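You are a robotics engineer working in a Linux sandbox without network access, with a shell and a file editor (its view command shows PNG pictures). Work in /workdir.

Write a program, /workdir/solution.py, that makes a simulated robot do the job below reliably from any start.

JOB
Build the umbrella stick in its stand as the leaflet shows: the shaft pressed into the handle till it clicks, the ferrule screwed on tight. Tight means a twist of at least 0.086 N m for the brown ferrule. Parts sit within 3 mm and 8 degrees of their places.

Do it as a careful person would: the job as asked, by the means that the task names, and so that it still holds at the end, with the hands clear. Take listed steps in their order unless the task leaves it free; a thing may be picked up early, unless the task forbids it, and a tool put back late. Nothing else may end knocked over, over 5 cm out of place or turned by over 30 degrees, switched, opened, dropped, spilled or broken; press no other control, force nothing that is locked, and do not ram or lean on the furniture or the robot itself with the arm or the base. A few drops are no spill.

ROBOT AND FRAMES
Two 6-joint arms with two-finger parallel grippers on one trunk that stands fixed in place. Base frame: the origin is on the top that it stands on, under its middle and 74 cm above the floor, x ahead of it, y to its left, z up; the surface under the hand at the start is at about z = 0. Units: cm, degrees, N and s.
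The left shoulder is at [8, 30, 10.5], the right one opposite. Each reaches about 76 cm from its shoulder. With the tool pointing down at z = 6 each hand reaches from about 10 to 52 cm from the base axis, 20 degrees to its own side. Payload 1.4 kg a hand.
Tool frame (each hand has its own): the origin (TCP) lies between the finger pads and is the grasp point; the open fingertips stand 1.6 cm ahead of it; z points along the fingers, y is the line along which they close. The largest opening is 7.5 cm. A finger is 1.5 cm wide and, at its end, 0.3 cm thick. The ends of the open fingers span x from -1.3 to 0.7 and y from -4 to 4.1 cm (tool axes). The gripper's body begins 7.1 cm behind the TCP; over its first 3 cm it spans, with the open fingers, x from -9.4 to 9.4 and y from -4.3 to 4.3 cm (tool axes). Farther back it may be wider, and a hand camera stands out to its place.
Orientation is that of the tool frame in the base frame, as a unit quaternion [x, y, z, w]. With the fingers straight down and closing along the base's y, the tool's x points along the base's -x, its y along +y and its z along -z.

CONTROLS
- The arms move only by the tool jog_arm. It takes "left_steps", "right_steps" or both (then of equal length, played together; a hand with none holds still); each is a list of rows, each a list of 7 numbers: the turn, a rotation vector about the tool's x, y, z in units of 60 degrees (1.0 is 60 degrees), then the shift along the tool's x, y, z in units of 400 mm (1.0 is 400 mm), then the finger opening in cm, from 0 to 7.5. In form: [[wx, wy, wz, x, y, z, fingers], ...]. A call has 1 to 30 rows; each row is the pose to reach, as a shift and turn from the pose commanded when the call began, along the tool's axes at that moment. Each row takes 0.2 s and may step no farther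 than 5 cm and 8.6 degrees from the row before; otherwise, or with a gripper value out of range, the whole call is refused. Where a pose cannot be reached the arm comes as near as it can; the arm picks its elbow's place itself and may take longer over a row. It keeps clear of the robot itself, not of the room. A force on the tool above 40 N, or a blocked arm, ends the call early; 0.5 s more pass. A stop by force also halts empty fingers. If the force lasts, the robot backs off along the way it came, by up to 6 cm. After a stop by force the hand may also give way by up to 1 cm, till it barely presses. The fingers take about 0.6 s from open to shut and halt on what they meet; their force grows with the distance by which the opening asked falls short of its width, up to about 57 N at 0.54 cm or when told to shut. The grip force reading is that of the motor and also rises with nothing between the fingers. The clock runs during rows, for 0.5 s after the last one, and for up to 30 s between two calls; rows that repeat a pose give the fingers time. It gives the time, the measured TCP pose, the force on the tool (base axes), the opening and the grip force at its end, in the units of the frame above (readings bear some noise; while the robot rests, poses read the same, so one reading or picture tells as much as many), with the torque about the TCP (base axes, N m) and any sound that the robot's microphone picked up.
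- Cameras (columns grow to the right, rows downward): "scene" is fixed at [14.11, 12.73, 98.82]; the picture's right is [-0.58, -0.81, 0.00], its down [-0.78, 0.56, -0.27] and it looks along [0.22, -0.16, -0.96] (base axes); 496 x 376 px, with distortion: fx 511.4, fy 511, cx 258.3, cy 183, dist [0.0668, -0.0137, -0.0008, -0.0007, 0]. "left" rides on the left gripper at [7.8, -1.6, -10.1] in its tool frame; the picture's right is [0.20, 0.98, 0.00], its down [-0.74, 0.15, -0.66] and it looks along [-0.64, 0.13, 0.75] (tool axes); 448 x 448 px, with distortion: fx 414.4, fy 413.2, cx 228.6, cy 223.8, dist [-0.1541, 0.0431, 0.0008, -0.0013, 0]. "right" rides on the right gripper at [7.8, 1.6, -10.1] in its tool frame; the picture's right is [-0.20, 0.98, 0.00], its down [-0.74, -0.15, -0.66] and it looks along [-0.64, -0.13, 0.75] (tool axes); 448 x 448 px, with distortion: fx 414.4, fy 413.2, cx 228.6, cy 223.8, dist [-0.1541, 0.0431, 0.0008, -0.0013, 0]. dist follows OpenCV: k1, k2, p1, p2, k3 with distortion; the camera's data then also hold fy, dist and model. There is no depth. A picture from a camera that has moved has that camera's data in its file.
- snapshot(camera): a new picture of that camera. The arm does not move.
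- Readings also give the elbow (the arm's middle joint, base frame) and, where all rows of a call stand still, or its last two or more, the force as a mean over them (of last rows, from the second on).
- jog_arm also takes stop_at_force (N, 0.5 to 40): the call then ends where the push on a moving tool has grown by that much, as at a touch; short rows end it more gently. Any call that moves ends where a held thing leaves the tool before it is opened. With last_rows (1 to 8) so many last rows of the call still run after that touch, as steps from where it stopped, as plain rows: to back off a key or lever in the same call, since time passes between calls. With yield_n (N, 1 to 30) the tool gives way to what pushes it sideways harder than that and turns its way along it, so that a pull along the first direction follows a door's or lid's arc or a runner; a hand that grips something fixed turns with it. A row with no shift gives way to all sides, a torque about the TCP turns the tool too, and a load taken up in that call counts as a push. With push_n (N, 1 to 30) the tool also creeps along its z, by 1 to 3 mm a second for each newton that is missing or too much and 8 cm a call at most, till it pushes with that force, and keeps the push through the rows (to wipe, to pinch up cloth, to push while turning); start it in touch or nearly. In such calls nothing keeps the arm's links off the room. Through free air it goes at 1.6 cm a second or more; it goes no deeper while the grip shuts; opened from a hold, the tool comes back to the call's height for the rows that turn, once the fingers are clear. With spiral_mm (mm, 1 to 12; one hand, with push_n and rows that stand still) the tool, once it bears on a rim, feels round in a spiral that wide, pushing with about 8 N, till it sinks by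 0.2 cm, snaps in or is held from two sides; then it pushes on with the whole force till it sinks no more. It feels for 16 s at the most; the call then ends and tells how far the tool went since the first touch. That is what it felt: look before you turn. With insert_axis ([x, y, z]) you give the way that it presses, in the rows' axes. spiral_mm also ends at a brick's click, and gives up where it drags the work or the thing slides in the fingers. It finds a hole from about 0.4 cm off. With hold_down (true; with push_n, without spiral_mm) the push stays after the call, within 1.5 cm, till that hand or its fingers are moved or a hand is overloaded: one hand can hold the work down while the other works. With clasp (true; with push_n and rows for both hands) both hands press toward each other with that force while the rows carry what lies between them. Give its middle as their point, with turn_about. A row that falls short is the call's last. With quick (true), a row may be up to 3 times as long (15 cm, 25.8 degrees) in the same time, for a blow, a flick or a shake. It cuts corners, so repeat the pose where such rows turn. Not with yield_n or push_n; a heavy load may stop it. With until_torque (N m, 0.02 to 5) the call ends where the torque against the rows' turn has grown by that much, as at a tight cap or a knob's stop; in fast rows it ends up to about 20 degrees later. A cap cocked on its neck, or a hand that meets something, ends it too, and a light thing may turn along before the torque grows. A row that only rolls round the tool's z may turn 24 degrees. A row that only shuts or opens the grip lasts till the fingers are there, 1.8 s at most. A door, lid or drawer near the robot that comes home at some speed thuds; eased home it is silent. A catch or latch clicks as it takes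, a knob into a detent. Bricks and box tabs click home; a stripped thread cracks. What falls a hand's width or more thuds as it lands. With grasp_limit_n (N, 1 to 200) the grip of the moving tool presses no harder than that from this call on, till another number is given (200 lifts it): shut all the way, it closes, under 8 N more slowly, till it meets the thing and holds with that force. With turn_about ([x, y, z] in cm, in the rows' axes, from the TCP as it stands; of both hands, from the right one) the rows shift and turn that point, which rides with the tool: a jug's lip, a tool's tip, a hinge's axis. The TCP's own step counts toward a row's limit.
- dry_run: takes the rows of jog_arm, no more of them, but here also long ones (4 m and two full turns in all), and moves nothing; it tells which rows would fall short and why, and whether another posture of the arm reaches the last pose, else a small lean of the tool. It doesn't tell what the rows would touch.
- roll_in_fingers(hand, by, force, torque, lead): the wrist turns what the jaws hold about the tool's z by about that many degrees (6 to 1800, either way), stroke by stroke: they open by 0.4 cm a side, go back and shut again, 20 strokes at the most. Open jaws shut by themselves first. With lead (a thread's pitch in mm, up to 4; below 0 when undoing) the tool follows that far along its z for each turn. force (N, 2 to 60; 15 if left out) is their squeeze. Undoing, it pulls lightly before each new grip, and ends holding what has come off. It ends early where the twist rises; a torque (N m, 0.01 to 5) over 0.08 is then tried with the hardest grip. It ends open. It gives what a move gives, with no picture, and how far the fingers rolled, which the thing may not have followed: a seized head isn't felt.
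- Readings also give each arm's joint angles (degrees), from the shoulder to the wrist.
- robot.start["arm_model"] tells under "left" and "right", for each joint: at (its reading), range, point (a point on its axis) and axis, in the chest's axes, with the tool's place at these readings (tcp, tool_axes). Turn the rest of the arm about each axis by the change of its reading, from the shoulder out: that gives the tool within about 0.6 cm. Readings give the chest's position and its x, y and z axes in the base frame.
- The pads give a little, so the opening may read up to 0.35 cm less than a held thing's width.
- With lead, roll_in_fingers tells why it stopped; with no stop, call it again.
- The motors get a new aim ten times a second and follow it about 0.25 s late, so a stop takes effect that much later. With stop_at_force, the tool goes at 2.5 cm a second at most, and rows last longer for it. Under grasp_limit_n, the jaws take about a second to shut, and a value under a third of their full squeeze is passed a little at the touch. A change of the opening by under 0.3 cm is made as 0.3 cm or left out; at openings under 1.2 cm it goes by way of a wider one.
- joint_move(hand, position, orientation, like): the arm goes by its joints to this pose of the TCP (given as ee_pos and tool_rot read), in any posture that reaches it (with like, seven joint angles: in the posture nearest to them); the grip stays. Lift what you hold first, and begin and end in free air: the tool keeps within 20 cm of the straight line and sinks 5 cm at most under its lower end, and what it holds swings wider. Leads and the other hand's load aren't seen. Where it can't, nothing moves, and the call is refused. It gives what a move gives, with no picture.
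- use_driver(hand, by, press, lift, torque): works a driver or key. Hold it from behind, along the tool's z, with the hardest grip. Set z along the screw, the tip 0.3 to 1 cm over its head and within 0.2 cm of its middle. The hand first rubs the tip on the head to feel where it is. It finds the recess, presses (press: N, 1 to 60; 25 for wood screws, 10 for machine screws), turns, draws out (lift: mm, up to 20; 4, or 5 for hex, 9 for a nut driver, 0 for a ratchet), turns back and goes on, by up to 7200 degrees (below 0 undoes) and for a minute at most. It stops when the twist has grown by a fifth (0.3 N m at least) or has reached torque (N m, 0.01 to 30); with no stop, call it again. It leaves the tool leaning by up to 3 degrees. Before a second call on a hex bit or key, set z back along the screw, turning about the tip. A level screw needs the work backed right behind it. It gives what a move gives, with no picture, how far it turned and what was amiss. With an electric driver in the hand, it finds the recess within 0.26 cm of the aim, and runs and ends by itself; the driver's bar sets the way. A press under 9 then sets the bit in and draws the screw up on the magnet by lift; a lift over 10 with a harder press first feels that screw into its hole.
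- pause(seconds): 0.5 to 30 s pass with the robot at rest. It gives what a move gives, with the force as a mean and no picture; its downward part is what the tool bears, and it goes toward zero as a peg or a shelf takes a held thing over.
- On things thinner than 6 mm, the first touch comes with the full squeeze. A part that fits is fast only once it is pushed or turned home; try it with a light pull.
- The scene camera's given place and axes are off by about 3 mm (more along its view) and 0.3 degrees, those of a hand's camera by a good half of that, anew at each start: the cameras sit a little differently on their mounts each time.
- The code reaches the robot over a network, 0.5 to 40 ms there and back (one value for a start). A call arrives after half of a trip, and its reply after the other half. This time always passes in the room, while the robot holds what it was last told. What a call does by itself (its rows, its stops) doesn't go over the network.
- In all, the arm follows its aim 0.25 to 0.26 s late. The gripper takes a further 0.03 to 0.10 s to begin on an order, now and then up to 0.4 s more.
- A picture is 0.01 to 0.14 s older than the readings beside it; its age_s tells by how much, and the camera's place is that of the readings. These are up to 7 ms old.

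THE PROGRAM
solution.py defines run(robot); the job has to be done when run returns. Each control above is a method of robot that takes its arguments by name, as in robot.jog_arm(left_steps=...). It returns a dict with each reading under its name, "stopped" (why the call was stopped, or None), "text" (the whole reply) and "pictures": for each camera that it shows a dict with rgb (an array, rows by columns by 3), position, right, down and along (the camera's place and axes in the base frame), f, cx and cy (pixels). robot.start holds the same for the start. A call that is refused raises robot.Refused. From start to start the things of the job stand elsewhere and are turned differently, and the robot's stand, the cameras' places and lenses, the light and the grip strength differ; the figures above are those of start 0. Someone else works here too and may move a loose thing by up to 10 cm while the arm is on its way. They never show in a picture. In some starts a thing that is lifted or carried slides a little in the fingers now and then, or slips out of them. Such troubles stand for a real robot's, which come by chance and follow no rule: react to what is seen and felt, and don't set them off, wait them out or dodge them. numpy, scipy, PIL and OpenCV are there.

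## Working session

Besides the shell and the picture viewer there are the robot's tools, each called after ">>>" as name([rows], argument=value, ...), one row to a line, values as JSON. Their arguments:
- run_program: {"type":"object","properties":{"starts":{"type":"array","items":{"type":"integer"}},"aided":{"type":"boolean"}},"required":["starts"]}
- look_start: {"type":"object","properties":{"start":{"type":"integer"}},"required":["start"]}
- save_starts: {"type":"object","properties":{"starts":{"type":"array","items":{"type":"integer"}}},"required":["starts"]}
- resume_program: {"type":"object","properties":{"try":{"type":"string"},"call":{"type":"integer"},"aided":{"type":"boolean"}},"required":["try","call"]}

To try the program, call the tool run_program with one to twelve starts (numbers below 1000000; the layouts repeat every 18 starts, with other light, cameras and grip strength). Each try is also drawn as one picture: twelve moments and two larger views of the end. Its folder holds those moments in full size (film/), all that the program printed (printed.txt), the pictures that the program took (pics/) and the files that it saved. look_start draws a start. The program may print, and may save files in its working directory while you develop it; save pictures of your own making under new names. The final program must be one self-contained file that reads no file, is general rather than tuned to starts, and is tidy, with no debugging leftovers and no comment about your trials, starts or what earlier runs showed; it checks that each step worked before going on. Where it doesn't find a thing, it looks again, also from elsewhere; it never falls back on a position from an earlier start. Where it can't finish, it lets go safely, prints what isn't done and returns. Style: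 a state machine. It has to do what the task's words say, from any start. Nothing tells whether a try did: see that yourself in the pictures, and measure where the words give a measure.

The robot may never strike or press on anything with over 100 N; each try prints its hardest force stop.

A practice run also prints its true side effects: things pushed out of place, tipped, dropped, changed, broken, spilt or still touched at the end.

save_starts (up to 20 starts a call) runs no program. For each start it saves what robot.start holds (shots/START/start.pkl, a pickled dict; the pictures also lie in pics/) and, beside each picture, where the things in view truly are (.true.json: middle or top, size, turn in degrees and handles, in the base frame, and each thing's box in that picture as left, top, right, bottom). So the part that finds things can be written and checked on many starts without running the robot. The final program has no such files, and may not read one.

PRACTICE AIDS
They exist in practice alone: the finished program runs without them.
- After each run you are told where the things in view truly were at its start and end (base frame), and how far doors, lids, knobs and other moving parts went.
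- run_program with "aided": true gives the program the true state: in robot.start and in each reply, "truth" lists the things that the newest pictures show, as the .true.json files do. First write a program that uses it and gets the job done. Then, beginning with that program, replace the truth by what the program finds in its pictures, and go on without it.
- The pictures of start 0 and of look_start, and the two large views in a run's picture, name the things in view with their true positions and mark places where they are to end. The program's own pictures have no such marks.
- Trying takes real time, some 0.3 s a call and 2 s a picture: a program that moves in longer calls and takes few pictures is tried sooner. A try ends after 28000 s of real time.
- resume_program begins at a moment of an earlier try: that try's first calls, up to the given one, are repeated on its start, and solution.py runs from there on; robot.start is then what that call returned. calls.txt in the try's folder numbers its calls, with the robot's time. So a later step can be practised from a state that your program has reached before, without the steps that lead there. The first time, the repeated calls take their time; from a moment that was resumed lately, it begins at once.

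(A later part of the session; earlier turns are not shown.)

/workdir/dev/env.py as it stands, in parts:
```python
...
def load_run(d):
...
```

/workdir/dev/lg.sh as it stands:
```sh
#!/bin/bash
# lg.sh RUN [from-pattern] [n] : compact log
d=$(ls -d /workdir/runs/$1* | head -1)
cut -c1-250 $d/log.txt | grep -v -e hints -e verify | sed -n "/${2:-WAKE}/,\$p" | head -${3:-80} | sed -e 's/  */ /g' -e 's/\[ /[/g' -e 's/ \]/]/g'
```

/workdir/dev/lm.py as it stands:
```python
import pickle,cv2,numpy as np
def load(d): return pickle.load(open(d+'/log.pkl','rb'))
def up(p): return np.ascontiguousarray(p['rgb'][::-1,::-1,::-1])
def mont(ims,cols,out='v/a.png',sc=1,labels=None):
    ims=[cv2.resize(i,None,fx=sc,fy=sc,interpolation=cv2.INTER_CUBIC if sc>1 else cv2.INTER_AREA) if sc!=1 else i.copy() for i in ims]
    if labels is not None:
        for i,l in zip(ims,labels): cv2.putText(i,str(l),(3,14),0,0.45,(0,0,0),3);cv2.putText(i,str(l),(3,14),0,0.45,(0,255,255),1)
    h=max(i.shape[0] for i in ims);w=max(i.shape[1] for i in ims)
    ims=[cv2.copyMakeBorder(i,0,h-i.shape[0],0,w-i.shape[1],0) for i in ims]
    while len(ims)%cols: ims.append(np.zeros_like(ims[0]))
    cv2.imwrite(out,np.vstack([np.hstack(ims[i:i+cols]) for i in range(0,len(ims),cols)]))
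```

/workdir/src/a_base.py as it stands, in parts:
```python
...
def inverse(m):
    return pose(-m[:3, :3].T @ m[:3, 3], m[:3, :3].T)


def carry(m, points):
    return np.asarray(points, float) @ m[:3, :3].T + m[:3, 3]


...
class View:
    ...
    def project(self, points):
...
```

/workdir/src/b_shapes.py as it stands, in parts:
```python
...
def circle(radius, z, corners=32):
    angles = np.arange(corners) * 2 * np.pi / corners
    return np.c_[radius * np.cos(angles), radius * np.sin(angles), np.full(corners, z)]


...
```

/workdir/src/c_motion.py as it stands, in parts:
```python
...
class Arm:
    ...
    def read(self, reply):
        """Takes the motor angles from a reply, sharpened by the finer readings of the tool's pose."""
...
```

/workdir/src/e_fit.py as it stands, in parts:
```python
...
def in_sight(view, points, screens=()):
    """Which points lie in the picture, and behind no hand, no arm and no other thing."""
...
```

```bash
cd /workdir; cat src/h_plan.py; cat runs/031_start352/printed.txt | head -30; cat runs/031_start354/printed.txt | head -30; cat runs/031_start362/printed.txt | head -30
```

```text
# ------------------------------------------------------------------------------ planning grasps

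TIP = np.array([0.15, 0.0, 1.6])        # the middle of the fingers' end edge, in the tool frame
SOCKET_RIM, HANDLE_TOP, SHAFT_STEP, SHAFT_TIP = 3.25, 6.4, 17.3, 21.33      # heights in the stand

# In the leaflet's order: height of the fingertips on the part, its width there, the squeeze (N), the height of its seat.
Part = collections.namedtuple("Part", "grip width squeeze seat")
PARTS = {"handle": Part(3.6, 3.0, 25, 0.8), "shaft": Part(4.8, 0.77, 200, 3.83), "cup": Part(0.8, 3.8, 8, 6.42),
         "spring": Part(1.8, 1.2, 8, 6.7), "runner": Part(3.2, 2.26, 9, 9.3), "sleeve": Part(1.35, 1.36, 10, 13.7),
         "notch": Part(0.65, 2.36, 12, 17.32), "washer": Part(-0.25, 2.8, 7, 18.62), "rosette": Part(-0.25, 3.72, 7, 18.92),
         "cap": Part(-0.25, 3.2, 8, 19.22), "ferrule": Part(1.2, 1.6, 12, 20.03)}
LIFT = collections.defaultdict(lambda: 5.0, shaft=9.0)       # how far a part is lifted before it is carried off
HOVER = collections.defaultdict(lambda: 2.2, shaft=4.5)      # how high it arrives over what it goes into or onto
MOUTHS = collections.defaultdict(lambda: SHAFT_TIP, handle=SOCKET_RIM, shaft=HANDLE_TOP)
REVERSIBLE = ("spring", "sleeve", "washer", "rosette")
Grasp = collections.namedtuple("Grasp", "arm hold opening rise approach")


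def hold_on(name, azimuth, lean, depth=0.0, flat=False):
    """A tool pose in a part's own frame. A disc that lies flat is taken with the fingertips' lower corners."""
    rotation = leaning(azimuth, lean)
    beyond, height = 0.7 if name == "shaft" else 0.25, PARTS[name].grip
    if flat:
        beyond, height = 0.55 * np.cos(rad(lean)) - 0.12, 0.55 * np.sin(rad(lean)) + 0.1
    return pose(spin(2, azimuth) @ (beyond, 0, height) - rotation @ (TIP - depth * UP), rotation)


def release_pose(held, place):
    """The tool pose that sets a held part at a place, or a little higher if the fingertips would meet the table."""
    tool = place @ inverse(held.place)
    return moved(tool, UP * max(0.0, 0.45 - carry(tool, [TIP - (0.6, 0, 0), TIP + (0.6, 0, 0)])[:, 2].min()))


def lean_of(tool):
    """The fingers' lean from straight down, below zero when the camera's side is up."""
    return deg(np.arctan2(-tool[2, 0], -tool[2, 2]))


def azimuth_of(tool):
    return heading(np.cross(tool[:3, 1], UP))


def backward(tool):
    """The shift that draws open fingers away from round the stick."""
    return -5 * unit(np.cross(tool[:3, 1], UP)) + 0.5 * UP


def squared_up(thing):
    """Turns a part's frame within its symmetry, so that its y axis is as level as can be and it points upward."""
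    place = thing.place
    if thing.name in REVERSIBLE and place[2, 2] < -0.3:
        place = place @ pose(2 * thing.shape.middle, spin(0, 180))
    yaw = heading(place[2, :2]) if place[2, 2] < 0.995 else 0.0
    return place @ pose(rotation=spin(2, 90 * round(yaw / 90) if thing.name == "handle" else yaw))


class Planner:
    """Chooses how to take a part so that it can be brought to its place."""

    def __init__(self, rig, bench):
        self.rig, self.bench = rig, bench

    def reaches(self, arm, tools, opening, skip=(), margin=2.5):
        """The arm's gaps at some tool poses with the other arm parked, or None if one is out of reach."""
        motors = [arm.chain.motors(tool, margin) for tool in tools]
        if any(q is None for q in motors):
            return None
        partner = self.bench.parked(self.rig.other(arm))
        return np.min(self.rig.gaps(arm, np.array(motors), skip, opening, False, partner), 0)

    def stance(self, arm, name, hold, caution=1.0):
        """The part's upright pose over the stand, at height zero, in which an arm brings it to its seat best."""
        stand, seat = self.bench.things["stand"].place, PARTS[name].seat
        heights = seat if name in ("handle", "shaft") else max(seat, 10.0), MOUTHS[name] + HOVER[name]
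        radial = heading(stand[:3, 3] - arm.chain.base) - azimuth_of(hold)
        yaws = radial + np.array([0, 12, -12, 25, -25, 40, -40, 55, -55])
        if name == "handle":
            yaws = sorted(heading(stand[:3, 0]) + np.arange(4) * 90, key=lambda yaw: abs(wrap(yaw - radial)))[:2]
        for yaw in yaws:
            place = pose(stand[:3, 3], spin(2, yaw))
            gaps = self.reaches(arm, [moved(place, UP * z) @ hold for z in heights], PARTS[name].width + 1,
                                ("stick", "later", "stand", name), 4 * caution)
            if gaps is not None and gaps.min() > 0.8 * caution:
                return place
        return None

    def holds(self, thing, direct):
        """Ways to take a part, each with a cost: direct ones suit its way onto the stick, the others only lift it."""
        name, place = thing.name, squared_up(thing)
        lying, flat = bool(place[2, 2] < 0.5), self.bench.lies_flat(thing)
        frames = [place] + [place @ pose(2 * thing.shape.middle, spin(0, 180))] * (lying and name in REVERSIBLE)
        azimuths = range(0, 360, 90 if name == "handle" or lying else 12)
        if lying:
            leans = {60: 0, 56: 0.3, 64: 0.6, 72: 1.2, 80: 1.8, 90: 2.4} if direct else {56: 0, 90: 1, -90: 1, 75: 1.3, -75: 1.3, 105: 1.3, -105: 1.3}
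        elif direct:
            leans = {57: 0, 60: 0.5, 54: 0.5} if name == "shaft" else {38: flat, 32: 0.6, 44: 0.6 + flat}
        else:
            leans = {15: 0, 30: 0.3, 0: 0.5, -8: 0.8, -15: 1, -28: 1.5, 45: 1.5, 58: 2}
        depths = (0.3, 0, -0.2) if lying else (0,) if flat else (0, -0.25)
        for frame, azimuth, lean, depth in itertools.product(frames, azimuths, leans, depths):
            hold = hold_on(name, azimuth, lean, depth, flat)
            tool = frame @ hold
            if -36 < lean_of(tool) < 62 and abs(tool[2, 1]) < 0.3:
                yield leans[lean] + 4 * abs(tool[2, 1]) - 3 * depth, frame, hold

    def grasp(self, thing, direct=True, least=0.1):
        """The best grasp of a part that leaves a least gap, or None. Sets the part's frame to suit."""
        name, options = thing.name, []
        self.bench.mind_clutter(middle_of(thing))
        for (cost, frame, hold), arm in itertools.product(self.holds(thing, direct), self.rig.arms):
            q = arm.chain.motors(frame @ hold, 4.0)
            if q is not None:
                options.append((cost + (q[5] / 70) ** 2 + 8 / arm.chain.room(q), arm, frame, hold))
        skip = [name] + ["holder"] * (name == "shaft") + ["stick"] * self.bench.is_mounted(thing) + ["later"] * (name == "handle")
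        sunk = self.bench.support(name, middle_of(thing)) - carry(thing.place, thing.shape.points)[:, 2].min()
        best, fits = None, {}
        for cost, arm, frame, hold in sorted(options, key=lambda option: option[0]):
            if best is not None and cost > best[0]:
                break
            tool = moved(frame @ hold, UP * max(sunk, 0.0))
            rise = -5.5 * tool[:3, 2] + UP if name == "shaft" and frame[2, 2] > 0.5 else 4.5 * UP - 2 * tool[:3, 2]
            for spare in (1.7, 1.0):
                opening = PARTS[name].width + spare
                tools = [moved(tool, rise * share) for share in (0, 0.18, 0.55, 1)] + [moved(tool, LIFT[name] * UP)]
                gaps = self.reaches(arm, tools, opening, skip)
                if gaps is None or gaps.min() < least:
                    continue
                key = arm.hand, round(lean_of(hold))
                if direct and key not in fits:
                    fits[key] = self.stance(arm, name, hold) is not None
                total = cost + 5 * max(0, 1.0 - gaps[1:].min()) + 6 * max(0, 0.25 - gaps[0]) + 1.7 - spare
                if fits.get(key, True) and (best is None or total < best[0]):
                    roomy = self.reaches(arm, tools[2:4], OPEN, skip).min() > 1.2
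                    best = total, frame, Grasp(arm, hold, opening, rise, OPEN if roomy else opening)
        if best is None:
            return None
        thing.place = best[1]
        return best[2]

    def will_be_free(self, thing):
        """Whether a hand will get at a part when the stick stands."""
        self.rig.obstacles["later"] = [prism(self.bench.things["stand"].place, radius=2.0, top=SHAFT_TIP)]
        try:
            return self.grasp(thing.at(thing.place)) is not None
        finally:
            del self.rig.obstacles["later"]

    def free_spots(self):
        """Places on the bare table with room all round, the roomiest first."""
        grid = np.mgrid[14:49:2, -24:33:2, 0:1].reshape(3, -1).T.astype(float)
        grid = grid[self.bench.open_table(grid, 5.0)]
        others = [p for key, group in self.rig.obstacles.items() if key != "clutter" for p in group]
        others += [prism(pose(cell), radius=1.3, top=3) for cell in self.bench.clutter]
        room = np.minimum(prism_distance(grid, others).min(1), norm(grid - self.bench.things["stand"].place[:3, 3], axis=1) - 7)
        spots = []
        for k in np.argsort(0.05 * norm(grid - (30, 0, 0), axis=1) - np.minimum(room, 6)):
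            if room[k] > 2.5 and all(norm(grid[k] - spot) > 3 for spot in spots):
                spots.append(grid[k])
        return spots[:12]

    def resting_place(self, arm):
        """Where to put the held part down, upright if it can be done, so that it can be taken for mounting."""
        held, fallback, upright = arm.load, None, lean_of(inverse(arm.load.place))
        leans = [lean for lean in (upright, upright - 90 * np.sign(upright)) if -37 < lean < 62]
        for lean, spot in itertools.product(leans, self.free_spots()):
            self.bench.mind_clutter(spot)
            for swerve in sorted(range(-165, 181, 45 if lean == upright else 15), key=abs):
                rotation = leaning(heading(spot - arm.chain.base) + swerve, lean) @ held.place[:3, :3]
                centre = spot - UP * ((held.shape.points - held.shape.middle) @ rotation[2]).min()
                place = pose(centre - rotation @ held.shape.middle, rotation)
                tool = release_pose(held, place)
                gaps = self.reaches(arm, [tool, moved(tool, 6 * UP)], PARTS[held.name].width + 1.4)
                if gaps is not None and gaps.min() > 0.1:
                    fallback = place if fallback is None else fallback
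                    if all(self.will_be_free(Thing(held.name, moved(place, rotation=spin(2, error), about=centre)))
                           for error in (0, -9, 9)):
                        return place
        if fallback is None:
            raise Trouble("there is no room to put it down")
        return fallback
Notch: it is not where it was seen.
Notch: it is not to be seen.
Notch: it is not to be seen.
Notch: it is not to be seen.
Notch: it is not to be seen.
Notch: it is not to be seen.
Notch: no hand can get at it.
Notch: it is not to be seen.
Not done: the notch is not on the stick; the washer is not on the stick; the rosette is not on the stick; the cap is not on the stick; the ferrule is not on the stick.
Spring: no hand can get at it.
Spring: a move ended early: stopped in row 2 (right hand): the held thing left the tool; the commanded pose is now the measured one.
Spring: it slipped out of the fingers.
Spring: it is not to be seen on the stand.
Sleeve: the fingers did not close on it.
Sleeve: no hand can get at it.
Sleeve: no hand can get at it.
Sleeve: no hand can get at it.
Sleeve: no hand can get at it.
Sleeve: the fingers did not close on it.
Sleeve: no hand can get at it.
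Sleeve: no hand can get at it.
Not done: the sleeve is not on the stick; the notch is not on the stick; the washer is not on the stick; the rosette is not on the stick; the cap is not on the stick; the ferrule is not on the stick; the runner was let go on the stick but not seen there.
Ferrule: a move ended early: stopped in row 8 (right hand): the held thing left the tool; the commanded pose is now the measured one.
Ferrule: twist 0.15 N m.
Not done: the runner was let go on the stick but not seen there; the sleeve was let go on the stick but not seen there.
```

```bash
cd /workdir; ls runs/031_start352 runs/031_start352/film; bash dev/lg.sh 031_start352 "PICK notch" 70 | grep -v "REPLY None" | cut -c1-220
```

```text
runs/031_start352:
calls.txt
ck_0008_SURVEY_None.pkl
ck_0070_NEXT_None.pkl
ck_0070_PICK_handle.pkl
ck_0090_SEAT_handle.pkl
ck_0107_CHECK_handle.pkl
ck_0109_NEXT_handle.pkl
ck_0109_PICK_shaft.pkl
ck_0125_INSERT_shaft.pkl
ck_0146_PRESS_shaft.pkl
ck_0168_CHECK_shaft.pkl
ck_0170_NEXT_shaft.pkl
ck_0170_PICK_cup.pkl
ck_0183_THREAD_cup.pkl
ck_0222_CHECK_cup.pkl
ck_0224_NEXT_cup.pkl
ck_0224_PICK_spring.pkl
ck_0237_THREAD_spring.pkl
ck_0269_CHECK_spring.pkl
ck_0271_NEXT_spring.pkl
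ck_0271_PICK_runner.pkl
ck_0286_THREAD_runner.pkl
ck_0344_CHECK_runner.pkl
ck_0346_NEXT_runner.pkl
ck_0346_PICK_sleeve.pkl
ck_0361_THREAD_sleeve.pkl
ck_0393_CHECK_sleeve.pkl
ck_0395_NEXT_sleeve.pkl
ck_0395_PICK_notch.pkl
ck_0400_RECOVER_notch.pkl
ck_0402_FIND_notch.pkl
ck_0469_RECOVER_notch.pkl
ck_0470_FIND_notch.pkl
ck_0540_RECOVER_notch.pkl
ck_0541_FIND_notch.pkl
ck_0619_RECOVER_notch.pkl
ck_0620_FIND_notch.pkl
ck_0684_RECOVER_notch.pkl
ck_0685_FIND_notch.pkl
ck_0747_RECOVER_notch.pkl
ck_0748_FIND_notch.pkl
ck_0794_PICK_notch.pkl
ck_0794_RECOVER_notch.pkl
ck_0797_FIND_notch.pkl
ck_0881_FINISH_notch.pkl
film
film.png
log.txt
pics
printed.txt
solution.py
spool.bin
views.pkl

runs/031_start352/film:
00_0s.png
01_39s.png
02_96s.png
03_209s.png
04_338s.png
05_530s.png
06_751s.png
07_902s.png
08_1099s.png
09_1379s.png
10_1628s.png
11_1886s.png
[395 616s] == PICK notch
[395 616s] grasp right True 7.5 lean 38 world 38 az 100 open 4.1 [8.97 13.61 -0.06]
[400 627s] glance 66 0.01 [-0.93 0.49 1.07] [0. 0. -0.05] <7.6 18.9 0.7 t0 y154>
[400 627s] TROUBLE it is not where it was seen 
[400 627s] == RECOVER notch
[402 631s] == FIND notch
[404 638s] fixture board 1 0.93 [28.83 -11.08 0.] 3 1
[404 638s] fixture board 2 0.89 [35.72 21.41 0.] 9 1
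[469 804s] TROUBLE it is not to be seen 
[469 804s] == RECOVER notch
[470 806s] == FIND notch
[472 809s] fixture board 1 0.92 [28.83 -11.08 0.] 3 1
[472 809s] fixture board 2 0.89 [35.72 21.41 0.] 9 1
[540 981s] TROUBLE it is not to be seen 
[540 981s] == RECOVER notch
[541 982s] == FIND notch
[543 985s] fixture board 1 0.92 [28.83 -11.08 0.] 3 1
[543 985s] fixture board 2 0.89 [35.72 21.41 0.] 9 1
[619 1206s] TROUBLE it is not to be seen 
[619 1206s] == RECOVER notch
[620 1208s] == FIND notch
[622 1211s] fixture board 1 0.92 [28.82 -10.83 0.] 3 1
[622 1211s] fixture board 2 0.89 [35.72 21.41 0.] 9 1
[684 1374s] TROUBLE it is not to be seen 
[684 1374s] == RECOVER notch
[685 1375s] == FIND notch
[687 1378s] fixture board 1 0.92 [28.83 -11.08 0.] 3 1
[687 1378s] fixture board 2 0.89 [35.72 21.41 0.] 9 1
[747 1535s] TROUBLE it is not to be seen 
[747 1535s] == RECOVER notch
[748 1537s] == FIND notch
[750 1540s] fixture board 1 0.92 [28.83 -11.08 0.] 3 1
[750 1540s] fixture board 2 0.89 [35.72 21.41 0.] 9 1
[794 1651s] == PICK notch
[794 1651s] TROUBLE no hand can get at it 
[794 1651s] == RECOVER notch
[797 1664s] == FIND notch
[799 1666s] fixture board 1 0.92 [28.83 -11.08 0.] 3 1
[799 1666s] fixture board 2 0.89 [35.72 21.41 0.] 9 1
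[881 1882s] TROUBLE it is not to be seen 
[881 1882s] == FINISH notch
```

```bash
cd /workdir; cat dev/env.py; cat dev/fits.py
```

```text
import pickle,json,sys,os,glob,time
import numpy as np,cv2
sys.path.insert(0,'/workdir/dev')
from lm import mont
def source(names=None):
    fs=sorted(glob.glob('/workdir/src/*.py'))
    return [f for f in fs if 'y_debug' not in f and 'z_' not in f]
G=globals()
for f in source(): exec(compile(open(f).read(),f,'exec'),G)
Rig.log=lambda self,*a:print(*a)
Rig.note=lambda *a:None
Rig.keep=lambda *a:None
np.set_printoptions(precision=2,suppress=True,linewidth=170)
class FakeArm:
    def __init__(s,h): s.hand=h
ARMS={h:FakeArm(h) for h in('left','right')}
NAMES=dict(handle='square blue handle',cup='yellow tip cup',spring='buffer spring',runner='slim runner',sleeve='white stop sleeve',notch='top notch',washer='green felt washer',rosette='red rosette',cap='silver top cap',shaft='short shaft',ferrule='brown ferrule')
def true_thing(T,n):
    t=T[NAMES[n]];return Thing(n,pose([*t['centre'][:2],t['foot_top_z'][0]],spin(2,t['yaw'])))
def overlay(v,things,size=420,centre=None,half=None,screens=(),gam=.7,dots=True):
    C=[contour(v,t,[o for o in (*things,*screens) if o is not t],3.5) for t in things]
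    px=v.project(carry(things[0].seen_at(v),things[0].shape.points))
    c=(px.min(0)+px.max(0))/2 if centre is None else v.project(centre);h=half or max(np.ptp(px,axis=0).max()*.62,14);k=size/(2*h)*(-1 if v.hand else 1)
    M=np.array([[k,0,size/2-k*c[0]],[0,k,size/2-k*c[1]]]);im=cv2.warpAffine(np.ascontiguousarray(v.rgb[...,::-1]),M,(size,size),flags=cv2.INTER_CUBIC);im=(255*(im/255.)**gam).astype(np.uint8)
    if dots:
      for P,p,n,rim in C:
        for a,r in zip(p*k+M[:,2],rim): cv2.circle(im,tuple((a*16).astype(int)),16,(0,255,0) if r else (255,0,255),-1,cv2.LINE_AA,4)
    return im
def load_run(d):
    d=glob.glob(f'/workdir/runs/{d}*')[0] if not d.startswith('/') else d
    start,V,extra=pickle.load(open(d+'/views.pkl','rb'));out=[]
    for i,r in enumerate(V):
        v=View(dict(r['pic'],rgb=cv2.imdecode(r['jpg'],1)));v.given=v.pose.copy();v.pose=r['pose'].copy();v.tag=r['tag'];v.hand=r['hand'];v.arms=r['arms'];v.index=i;v.call=r['call'];v.rec=r
        v.tools={h:a['tool'].copy() for h,a in r['arms'].items()};v.openings={h:a['opening'] for h,a in r['arms'].items()};v.arm=ARMS.get(v.hand)
        if v.hand: v.opening=r['arms'][v.hand]['opening'];v.motors=r['arms'][v.hand]['q'];v.slack=r['arms'][v.hand]['slack']
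        out.append(v)
    return start,out,extra
def show(v): return np.ascontiguousarray(v.rgb[::-1,::-1,::-1] if v.hand else v.rgb[...,::-1])
def section(v,c,half=2.2,z0=-.5,z1=6,ppc=70,grid=True):
    """picture resampled on the vertical plane through c facing the camera"""
    c=np.array(c,float);d=unit(np.r_[(c-v.eye)[:2],0]);r=np.cross(d,UP)
    U,Z=np.meshgrid(np.arange(-half,half,1/ppc),np.arange(z1,z0,-1/ppc))
    P=np.r_[c[:2],0]+U[...,None]*r+Z[...,None]*UP;px=v.project(P).astype(np.float32)
    im=cv2.remap(v.rgb[...,::-1].copy(),px[...,0],px[...,1],cv2.INTER_LANCZOS4)
    im=(255*(im/255.)**.65).astype(np.uint8)
    if grid:
        for z in np.arange(np.ceil(z0*2)/2,z1,.5):
            y=int((z1-z)*ppc)
            for u in np.arange(np.ceil(-half*2)/2,half,.5): cv2.circle(im,(int((u+half)*ppc),y),1,(255,255,0),-1)
            if z%1==0: cv2.putText(im,'%d'%z,(0,y+4),0,.4,(255,255,0),1)
    return im
def recal(start,V,**kw):
    arms=[Arm(h,start) for h in('left','right')];A={a.hand:a for a in arms};C=[v for v in V if v.tag=='cal']
    for v in V:
        if v.hand:
            v.arm=A[v.hand]
            if v.arm.mount is None: v.arm.mount=v.arms[v.hand]['mount']
    return arms,C
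def repose(arms,V):
    for v in V:
        v.tools={a.hand:a.chain.frames(a.chain.links(v.arms[a.hand]['q'])+v.arms[a.hand]['slack'])[0] for a in arms}
        if v.hand: v.pose=v.tools[v.hand]@v.arm.mount
def procr(A,B):
    a,b=A.mean(0),B.mean(0);R=Rotation.align_vectors(B-b,A-a)[0].as_matrix();return pose(b-R@a,R)
def load_shot(n):
    s=pickle.load(open(f'/workdir/shots/{n}/start.pkl','rb'));T={t['name']:t for t in json.load(open(f'/workdir/shots/{n}/pics/000_scene.true.json'))['things']}
    v=View(s['pictures']['scene']);v.hand=None;arms=[Arm(h,s) for h in('left','right')];v.tools={a.hand:a.tool for a in arms};v.openings={a.hand:7.5 for a in arms}
    return s,v,T
SHOTS=sorted(int(d) for d in os.listdir('/workdir/shots'))
def prepared(d):
    s,V,T=load_run(d);T=T.get('T',T);arms,C=recal(s,V);fn=f'/tmp/{d}.pairs'
    if not os.path.exists(fn): pickle.dump(match_views(C),open(fn,'wb'))
    spots=adjust_arms(arms,C,pickle.load(open(fn,'rb')))
    for h in (None,'left','right'):
        t=table_tint([v for v in V if v.hand==h][:9])
        for v in V:
            if v.hand==h: v.tint=t*[1,1,h is None]
    ok=lambda p:(p[:,0]<50)&(abs(p[:,1])<32)
    fx=[hunt(V[0],'stand',ok,True,0,3)[0][1]]+[t for _,t in hunt(V[0],'board',ok,True,0,3)[:2]]
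    for t in fx: fit(V[:1],{t:[1,1,1e-3,1e-3,1e-3,5]})
    ch=level_arms(arms,C,fx);repose(arms,V)
    return s,V,T,arms,fx,ch,carry(ch,spots)
def trued(d):
    """run with views aligned to truth by the parts"""
    s,V,T=load_run(d);T=T.get('T',T);arms,C=recal(s,V);fn=f'/tmp/{d}.pairs'
    if not os.path.exists(fn): pickle.dump(match_views(C),open(fn,'wb'))
    adjust_arms(arms,C,pickle.load(open(fn,'rb')));repose(arms,V)
    for h in (None,'left','right'):
        t=table_tint([v for v in V if v.hand==h][:9])
        for v in V:
            if v.hand==h: v.tint=t*[1,1,h is None]
    P=[];Q=[]
    for n in('handle','cup','washer','rosette','cap','sleeve','ferrule'):
        t=true_thing(T,n);p0=t.place[:3,3].copy();U=[v for v in V if v.hand and norm(v.eye-p0)<38]
        sc,U=locate(U,t,(1.3,1.3,1.3))
        if len(U)>2 and sc>.4: fit(U,{t:[1,1,1,.01,.01,5]});P.append(t.place[:3,3]);Q.append(p0)
    M=procr(np.array(P),np.array(Q))
    for a in arms: a.chain.base,a.chain.footing=carry(M,a.chain.base),M[:3,:3]
    repose(arms,V);return s,V,T,arms,M
def top(v,c,z,half,ppc,yaw=0,stepg=1):
    X,Y=np.meshgrid(np.arange(half,-half,-1/ppc),np.arange(half,-half,-1/ppc),indexing='ij');P=np.stack([X,Y,0*X+z],-1)@spin(2,yaw).T+[c[0],c[1],0];px=v.project(P).astype(np.float32)
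    im=cv2.remap(v.rgb[...,::-1].copy(),px[...,0],px[...,1],cv2.INTER_CUBIC)
    for x in np.arange(-int(half),half,stepg):
        for y in np.arange(-int(half),half,stepg): cv2.circle(im,(int((half-y)*ppc),int((half-x)*ppc)),2 if x==y==0 else 1,(0,0,255),-1)
    return im
def load_survey(d):
    s,V,X=load_run(d)
    for i,(p,t,tint) in X.get('poses',{}).items(): V[i].pose,V[i].tools,V[i].tint=p,t,tint
    class R: start=s
    rig=Rig(R);b=Bench(rig);rig.wall=X.get('wall')
    for k,(n,p) in X.get('things',{}).items(): b.note(k,Thing(n,p))
    b.views=[v for v in V if v.hand];b.scenes=[v for v in V if not v.hand]
    for v in b.scenes:
        for a in rig.arms: a.q=v.arms[a.hand]['q']
        v.balls=[b.covering(a,a.q) for a in rig.arms]
    return b,V,X

def resurvey(d):
    """offline: calibration and finding on the stored pictures"""
    s,V,X=load_run(d)
    class R: start=s
    rig=Rig(R);b=Bench(rig);A={a.hand:a for a in rig.arms};b.scenes=[v for v in V if not v.hand and v.tag=='']
    for v in b.scenes:
        v.pose=v.given
        for a in rig.arms: a.q=v.arms[a.hand]['q']
        v.balls=[b.covering(a,a.q) for a in rig.arms]
    H=[v for v in V if v.hand and v.tag in('cal','look')]
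    for v in H: v.arm=A[v.hand]
    b.find_fixtures();b.views=[v for v in H if v.tag=='cal'];b.park=lambda *a:None;b.vantage=lambda *a,**k:(0,None);b.look=lambda *a,**k:False
    G['calibration_tour']=lambda *a:[];b.calibrate();later=[v for v in H if v.tag!='cal'];repose(rig.arms,later)
    for v in later: v.tint=rig.tints[v.hand]
    b.views+=later;return b,V,X
def report(b,T):
    N=[n for n in NAMES if n in b.things and NAMES[n] in T];P=np.array([T[NAMES[n]]['centre'] for n in N]);Q=np.array([middle_of(b.things[n]) for n in N]);g=norm(P-Q,axis=1)<3.5
    M=procr(Q[g],P[g]);print('RESULT frame',turn_of(M[:3,:3]),*['%s %s %d/%d'%(n[:4],(10*(carry(M,q)-p)).round().astype(int),angle_between(b.things[n].place[:3,2],UP),T[NAMES[n]]['tilt']) for n,p,q in zip(N,P,Q)],'MISSING',[n for n in NAMES if n not in b.things])
class _U(pickle.Unpickler):
    def find_class(s,m,n): return G[n] if n in G and m.split('.')[0] not in('numpy','collections','builtins','copyreg') else super().find_class(m,n)
def load_job(d,pat='PICK_handle'):
    """job at a checkpoint, with the survey's pictures posed as the run had them"""
    s,V,X=load_run(d);f=sorted(glob.glob(glob.glob(f'/workdir/runs/{d}*')[0]+f'/ck_*{pat}*'))[0];job=_U(open(f,'rb')).load()[0];rig,b=job.rig,job.bench;A={a.hand:a for a in rig.arms}
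    W=[v for v in V if v.call<=rig.calls]
    for v in W:
        v.arm=A.get(v.hand);v.tint=rig.tints[v.hand or 'scene']
    repose(rig.arms,W);b.views=[v for v in W if v.hand];b.scenes=[v for v in W if not v.hand];q=[a.q for a in rig.arms]
    for v in b.scenes:
        v.pose=rig.scene_error@v.given
        for a in rig.arms: a.q=v.arms[a.hand]['q']
        v.balls=[b.covering(a,a.q) for a in rig.arms]
    for a,x in zip(rig.arms,q): a.q=x
    for t in b.things.values(): t.shape=SHAPES[t.name]
    b.__dict__.setdefault("misses", collections.defaultdict(list))
    return job,s,V,X
"""fits.py RUN i j k ... [-n] : overlays of recorded fits"""
exec(open('/workdir/dev/env.py').read())
def fit_views(V,X,i):
    label,vs,ts,*sh=X['fits'][i];out=[];sh=sh[0] if sh else [None]*9
    for k,p,tools in vs:
        v=V[k];v.pose=p.copy();v.tools={h:t.copy() for h,t in tools.items()};v.tint=v.rec['tint'];out.append(v)
    return label,out,[Thing(n,p.copy(),ARMS.get(h),l and Shape(*l)) for (n,p,h),l in zip(ts,sh)]
if __name__=='__main__':
    a=sys.argv[1:];dots='-n' not in a;full='-f' in a
    half=float(a[a.index('-h')+1]) if '-h' in a else None
    if half: i=a.index('-h');a=a[:i]+a[i+2:]
    a=[x for x in a if x[0]!='-'];s,V,X=load_run(a[0]);ims=[];L=[]
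    for i in map(int,a[1:]):
        label,vs,ts=fit_views(V,X,i)
        for v in vs:
            c=v.eye+20*v.pose[:3,2] if full else (ts[0].seen_at(v)[:3,3] if half else None)
            ims.append(overlay(v,ts,420,c,224 if full else half,dots=dots));L.append(f'{i} {label} {v.hand} v{v.index}')
    mont(ims,4,labels=L)
```

```bash
cd /workdir; cut -c1-230 runs/031_start352/log.txt | sed -n '/PICK notch/,$p' | grep -e hints -e verify -e TROUBLE | sed -e 's/  */ /g' -e 's/array//g' | awk 'NR<14 || /7\.[0-9]+ 1[89]\./ || /TROUBLE/' | head -50; cat > /tmp/v352.py <<'E'
exec(open('/workdir/dev/env.py').read())
s,V,X=load_run('031_start352')
p=np.array([7.6,18.9,0.7])
W=[v for v in V if v.call>400 and v.call<470 and in_sight(v,p[None])[0]] if 0 else []
for v in V:
    if 400<v.call<470:
        px=v.project(p[None])[0]
        if 0<px[0]<v.width and 0<px[1]<v.height and carry(inverse(v.pose),p)[2]>0: W.append(v)
ims=[];L=[]
for v in W[:8]:
    im=np.ascontiguousarray(v.rgb[...,::-1]).copy();px=v.project(p[None])[0].astype(int);cv2.circle(im,tuple(px),14,(0,255,0),1);ims.append(cv2.resize(im,(448,448)));L.append(f'{v.index} {v.hand} {v.call}')
mont(ims,4,labels=L)
E
OMP_NUM_THREADS=1 python /tmp/v352.py | head
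```

```text
[400 627s] TROUBLE it is not where it was seen 
[404 638s] hints notch [(0.25, ([39., 5.])), (0.14, ([ 42., -26.]))]
[409 654s] verify notch [39.3 5.43 0.65] 2 0.02 [37.47 4.68 0.98] [-0.63 0.39 0.67]
[414 667s] verify notch [ 42.21 -26.49 0.65] 2 0.11 [ 41.93 -25.65 0.98] [ 0.69 -0.28 0.67]
[416 673s] hints notch []
[418 677s] hints notch []
[420 680s] hints notch [(0.38, ([52., 46.])), (0.31, ([58., 46.])), (0.3, ([49., 46.]))]
[425 693s] verify notch [51.54 46.08 0.65] 2 0.11 [51.14 47.68 1.15] [0.35 0.65 0.67]
[429 701s] verify notch [58.34 45.88 0.65] 2 0.1 [59.84 47.26 0.65] [0.1 0.74 0.67]
[429 701s] verify notch [48.74 45.88 0.65] 2 0.08 [49.34 47.37 0.83] [0.3 0.68 0.67]
[431 708s] hints notch [(0.12, ([52., 9.]))]
[435 715s] verify notch [51.73 9.49 0.97] 2 0.09 [51.7 9.7 0.75] [0.74 0.03 0.67]
[437 720s] hints notch []
[469 804s] TROUBLE it is not to be seen 
[540 981s] TROUBLE it is not to be seen 
[619 1206s] TROUBLE it is not to be seen 
[684 1374s] TROUBLE it is not to be seen 
[747 1535s] TROUBLE it is not to be seen 
[794 1651s] TROUBLE no hand can get at it 
[881 1882s] TROUBLE it is not to be seen 
```

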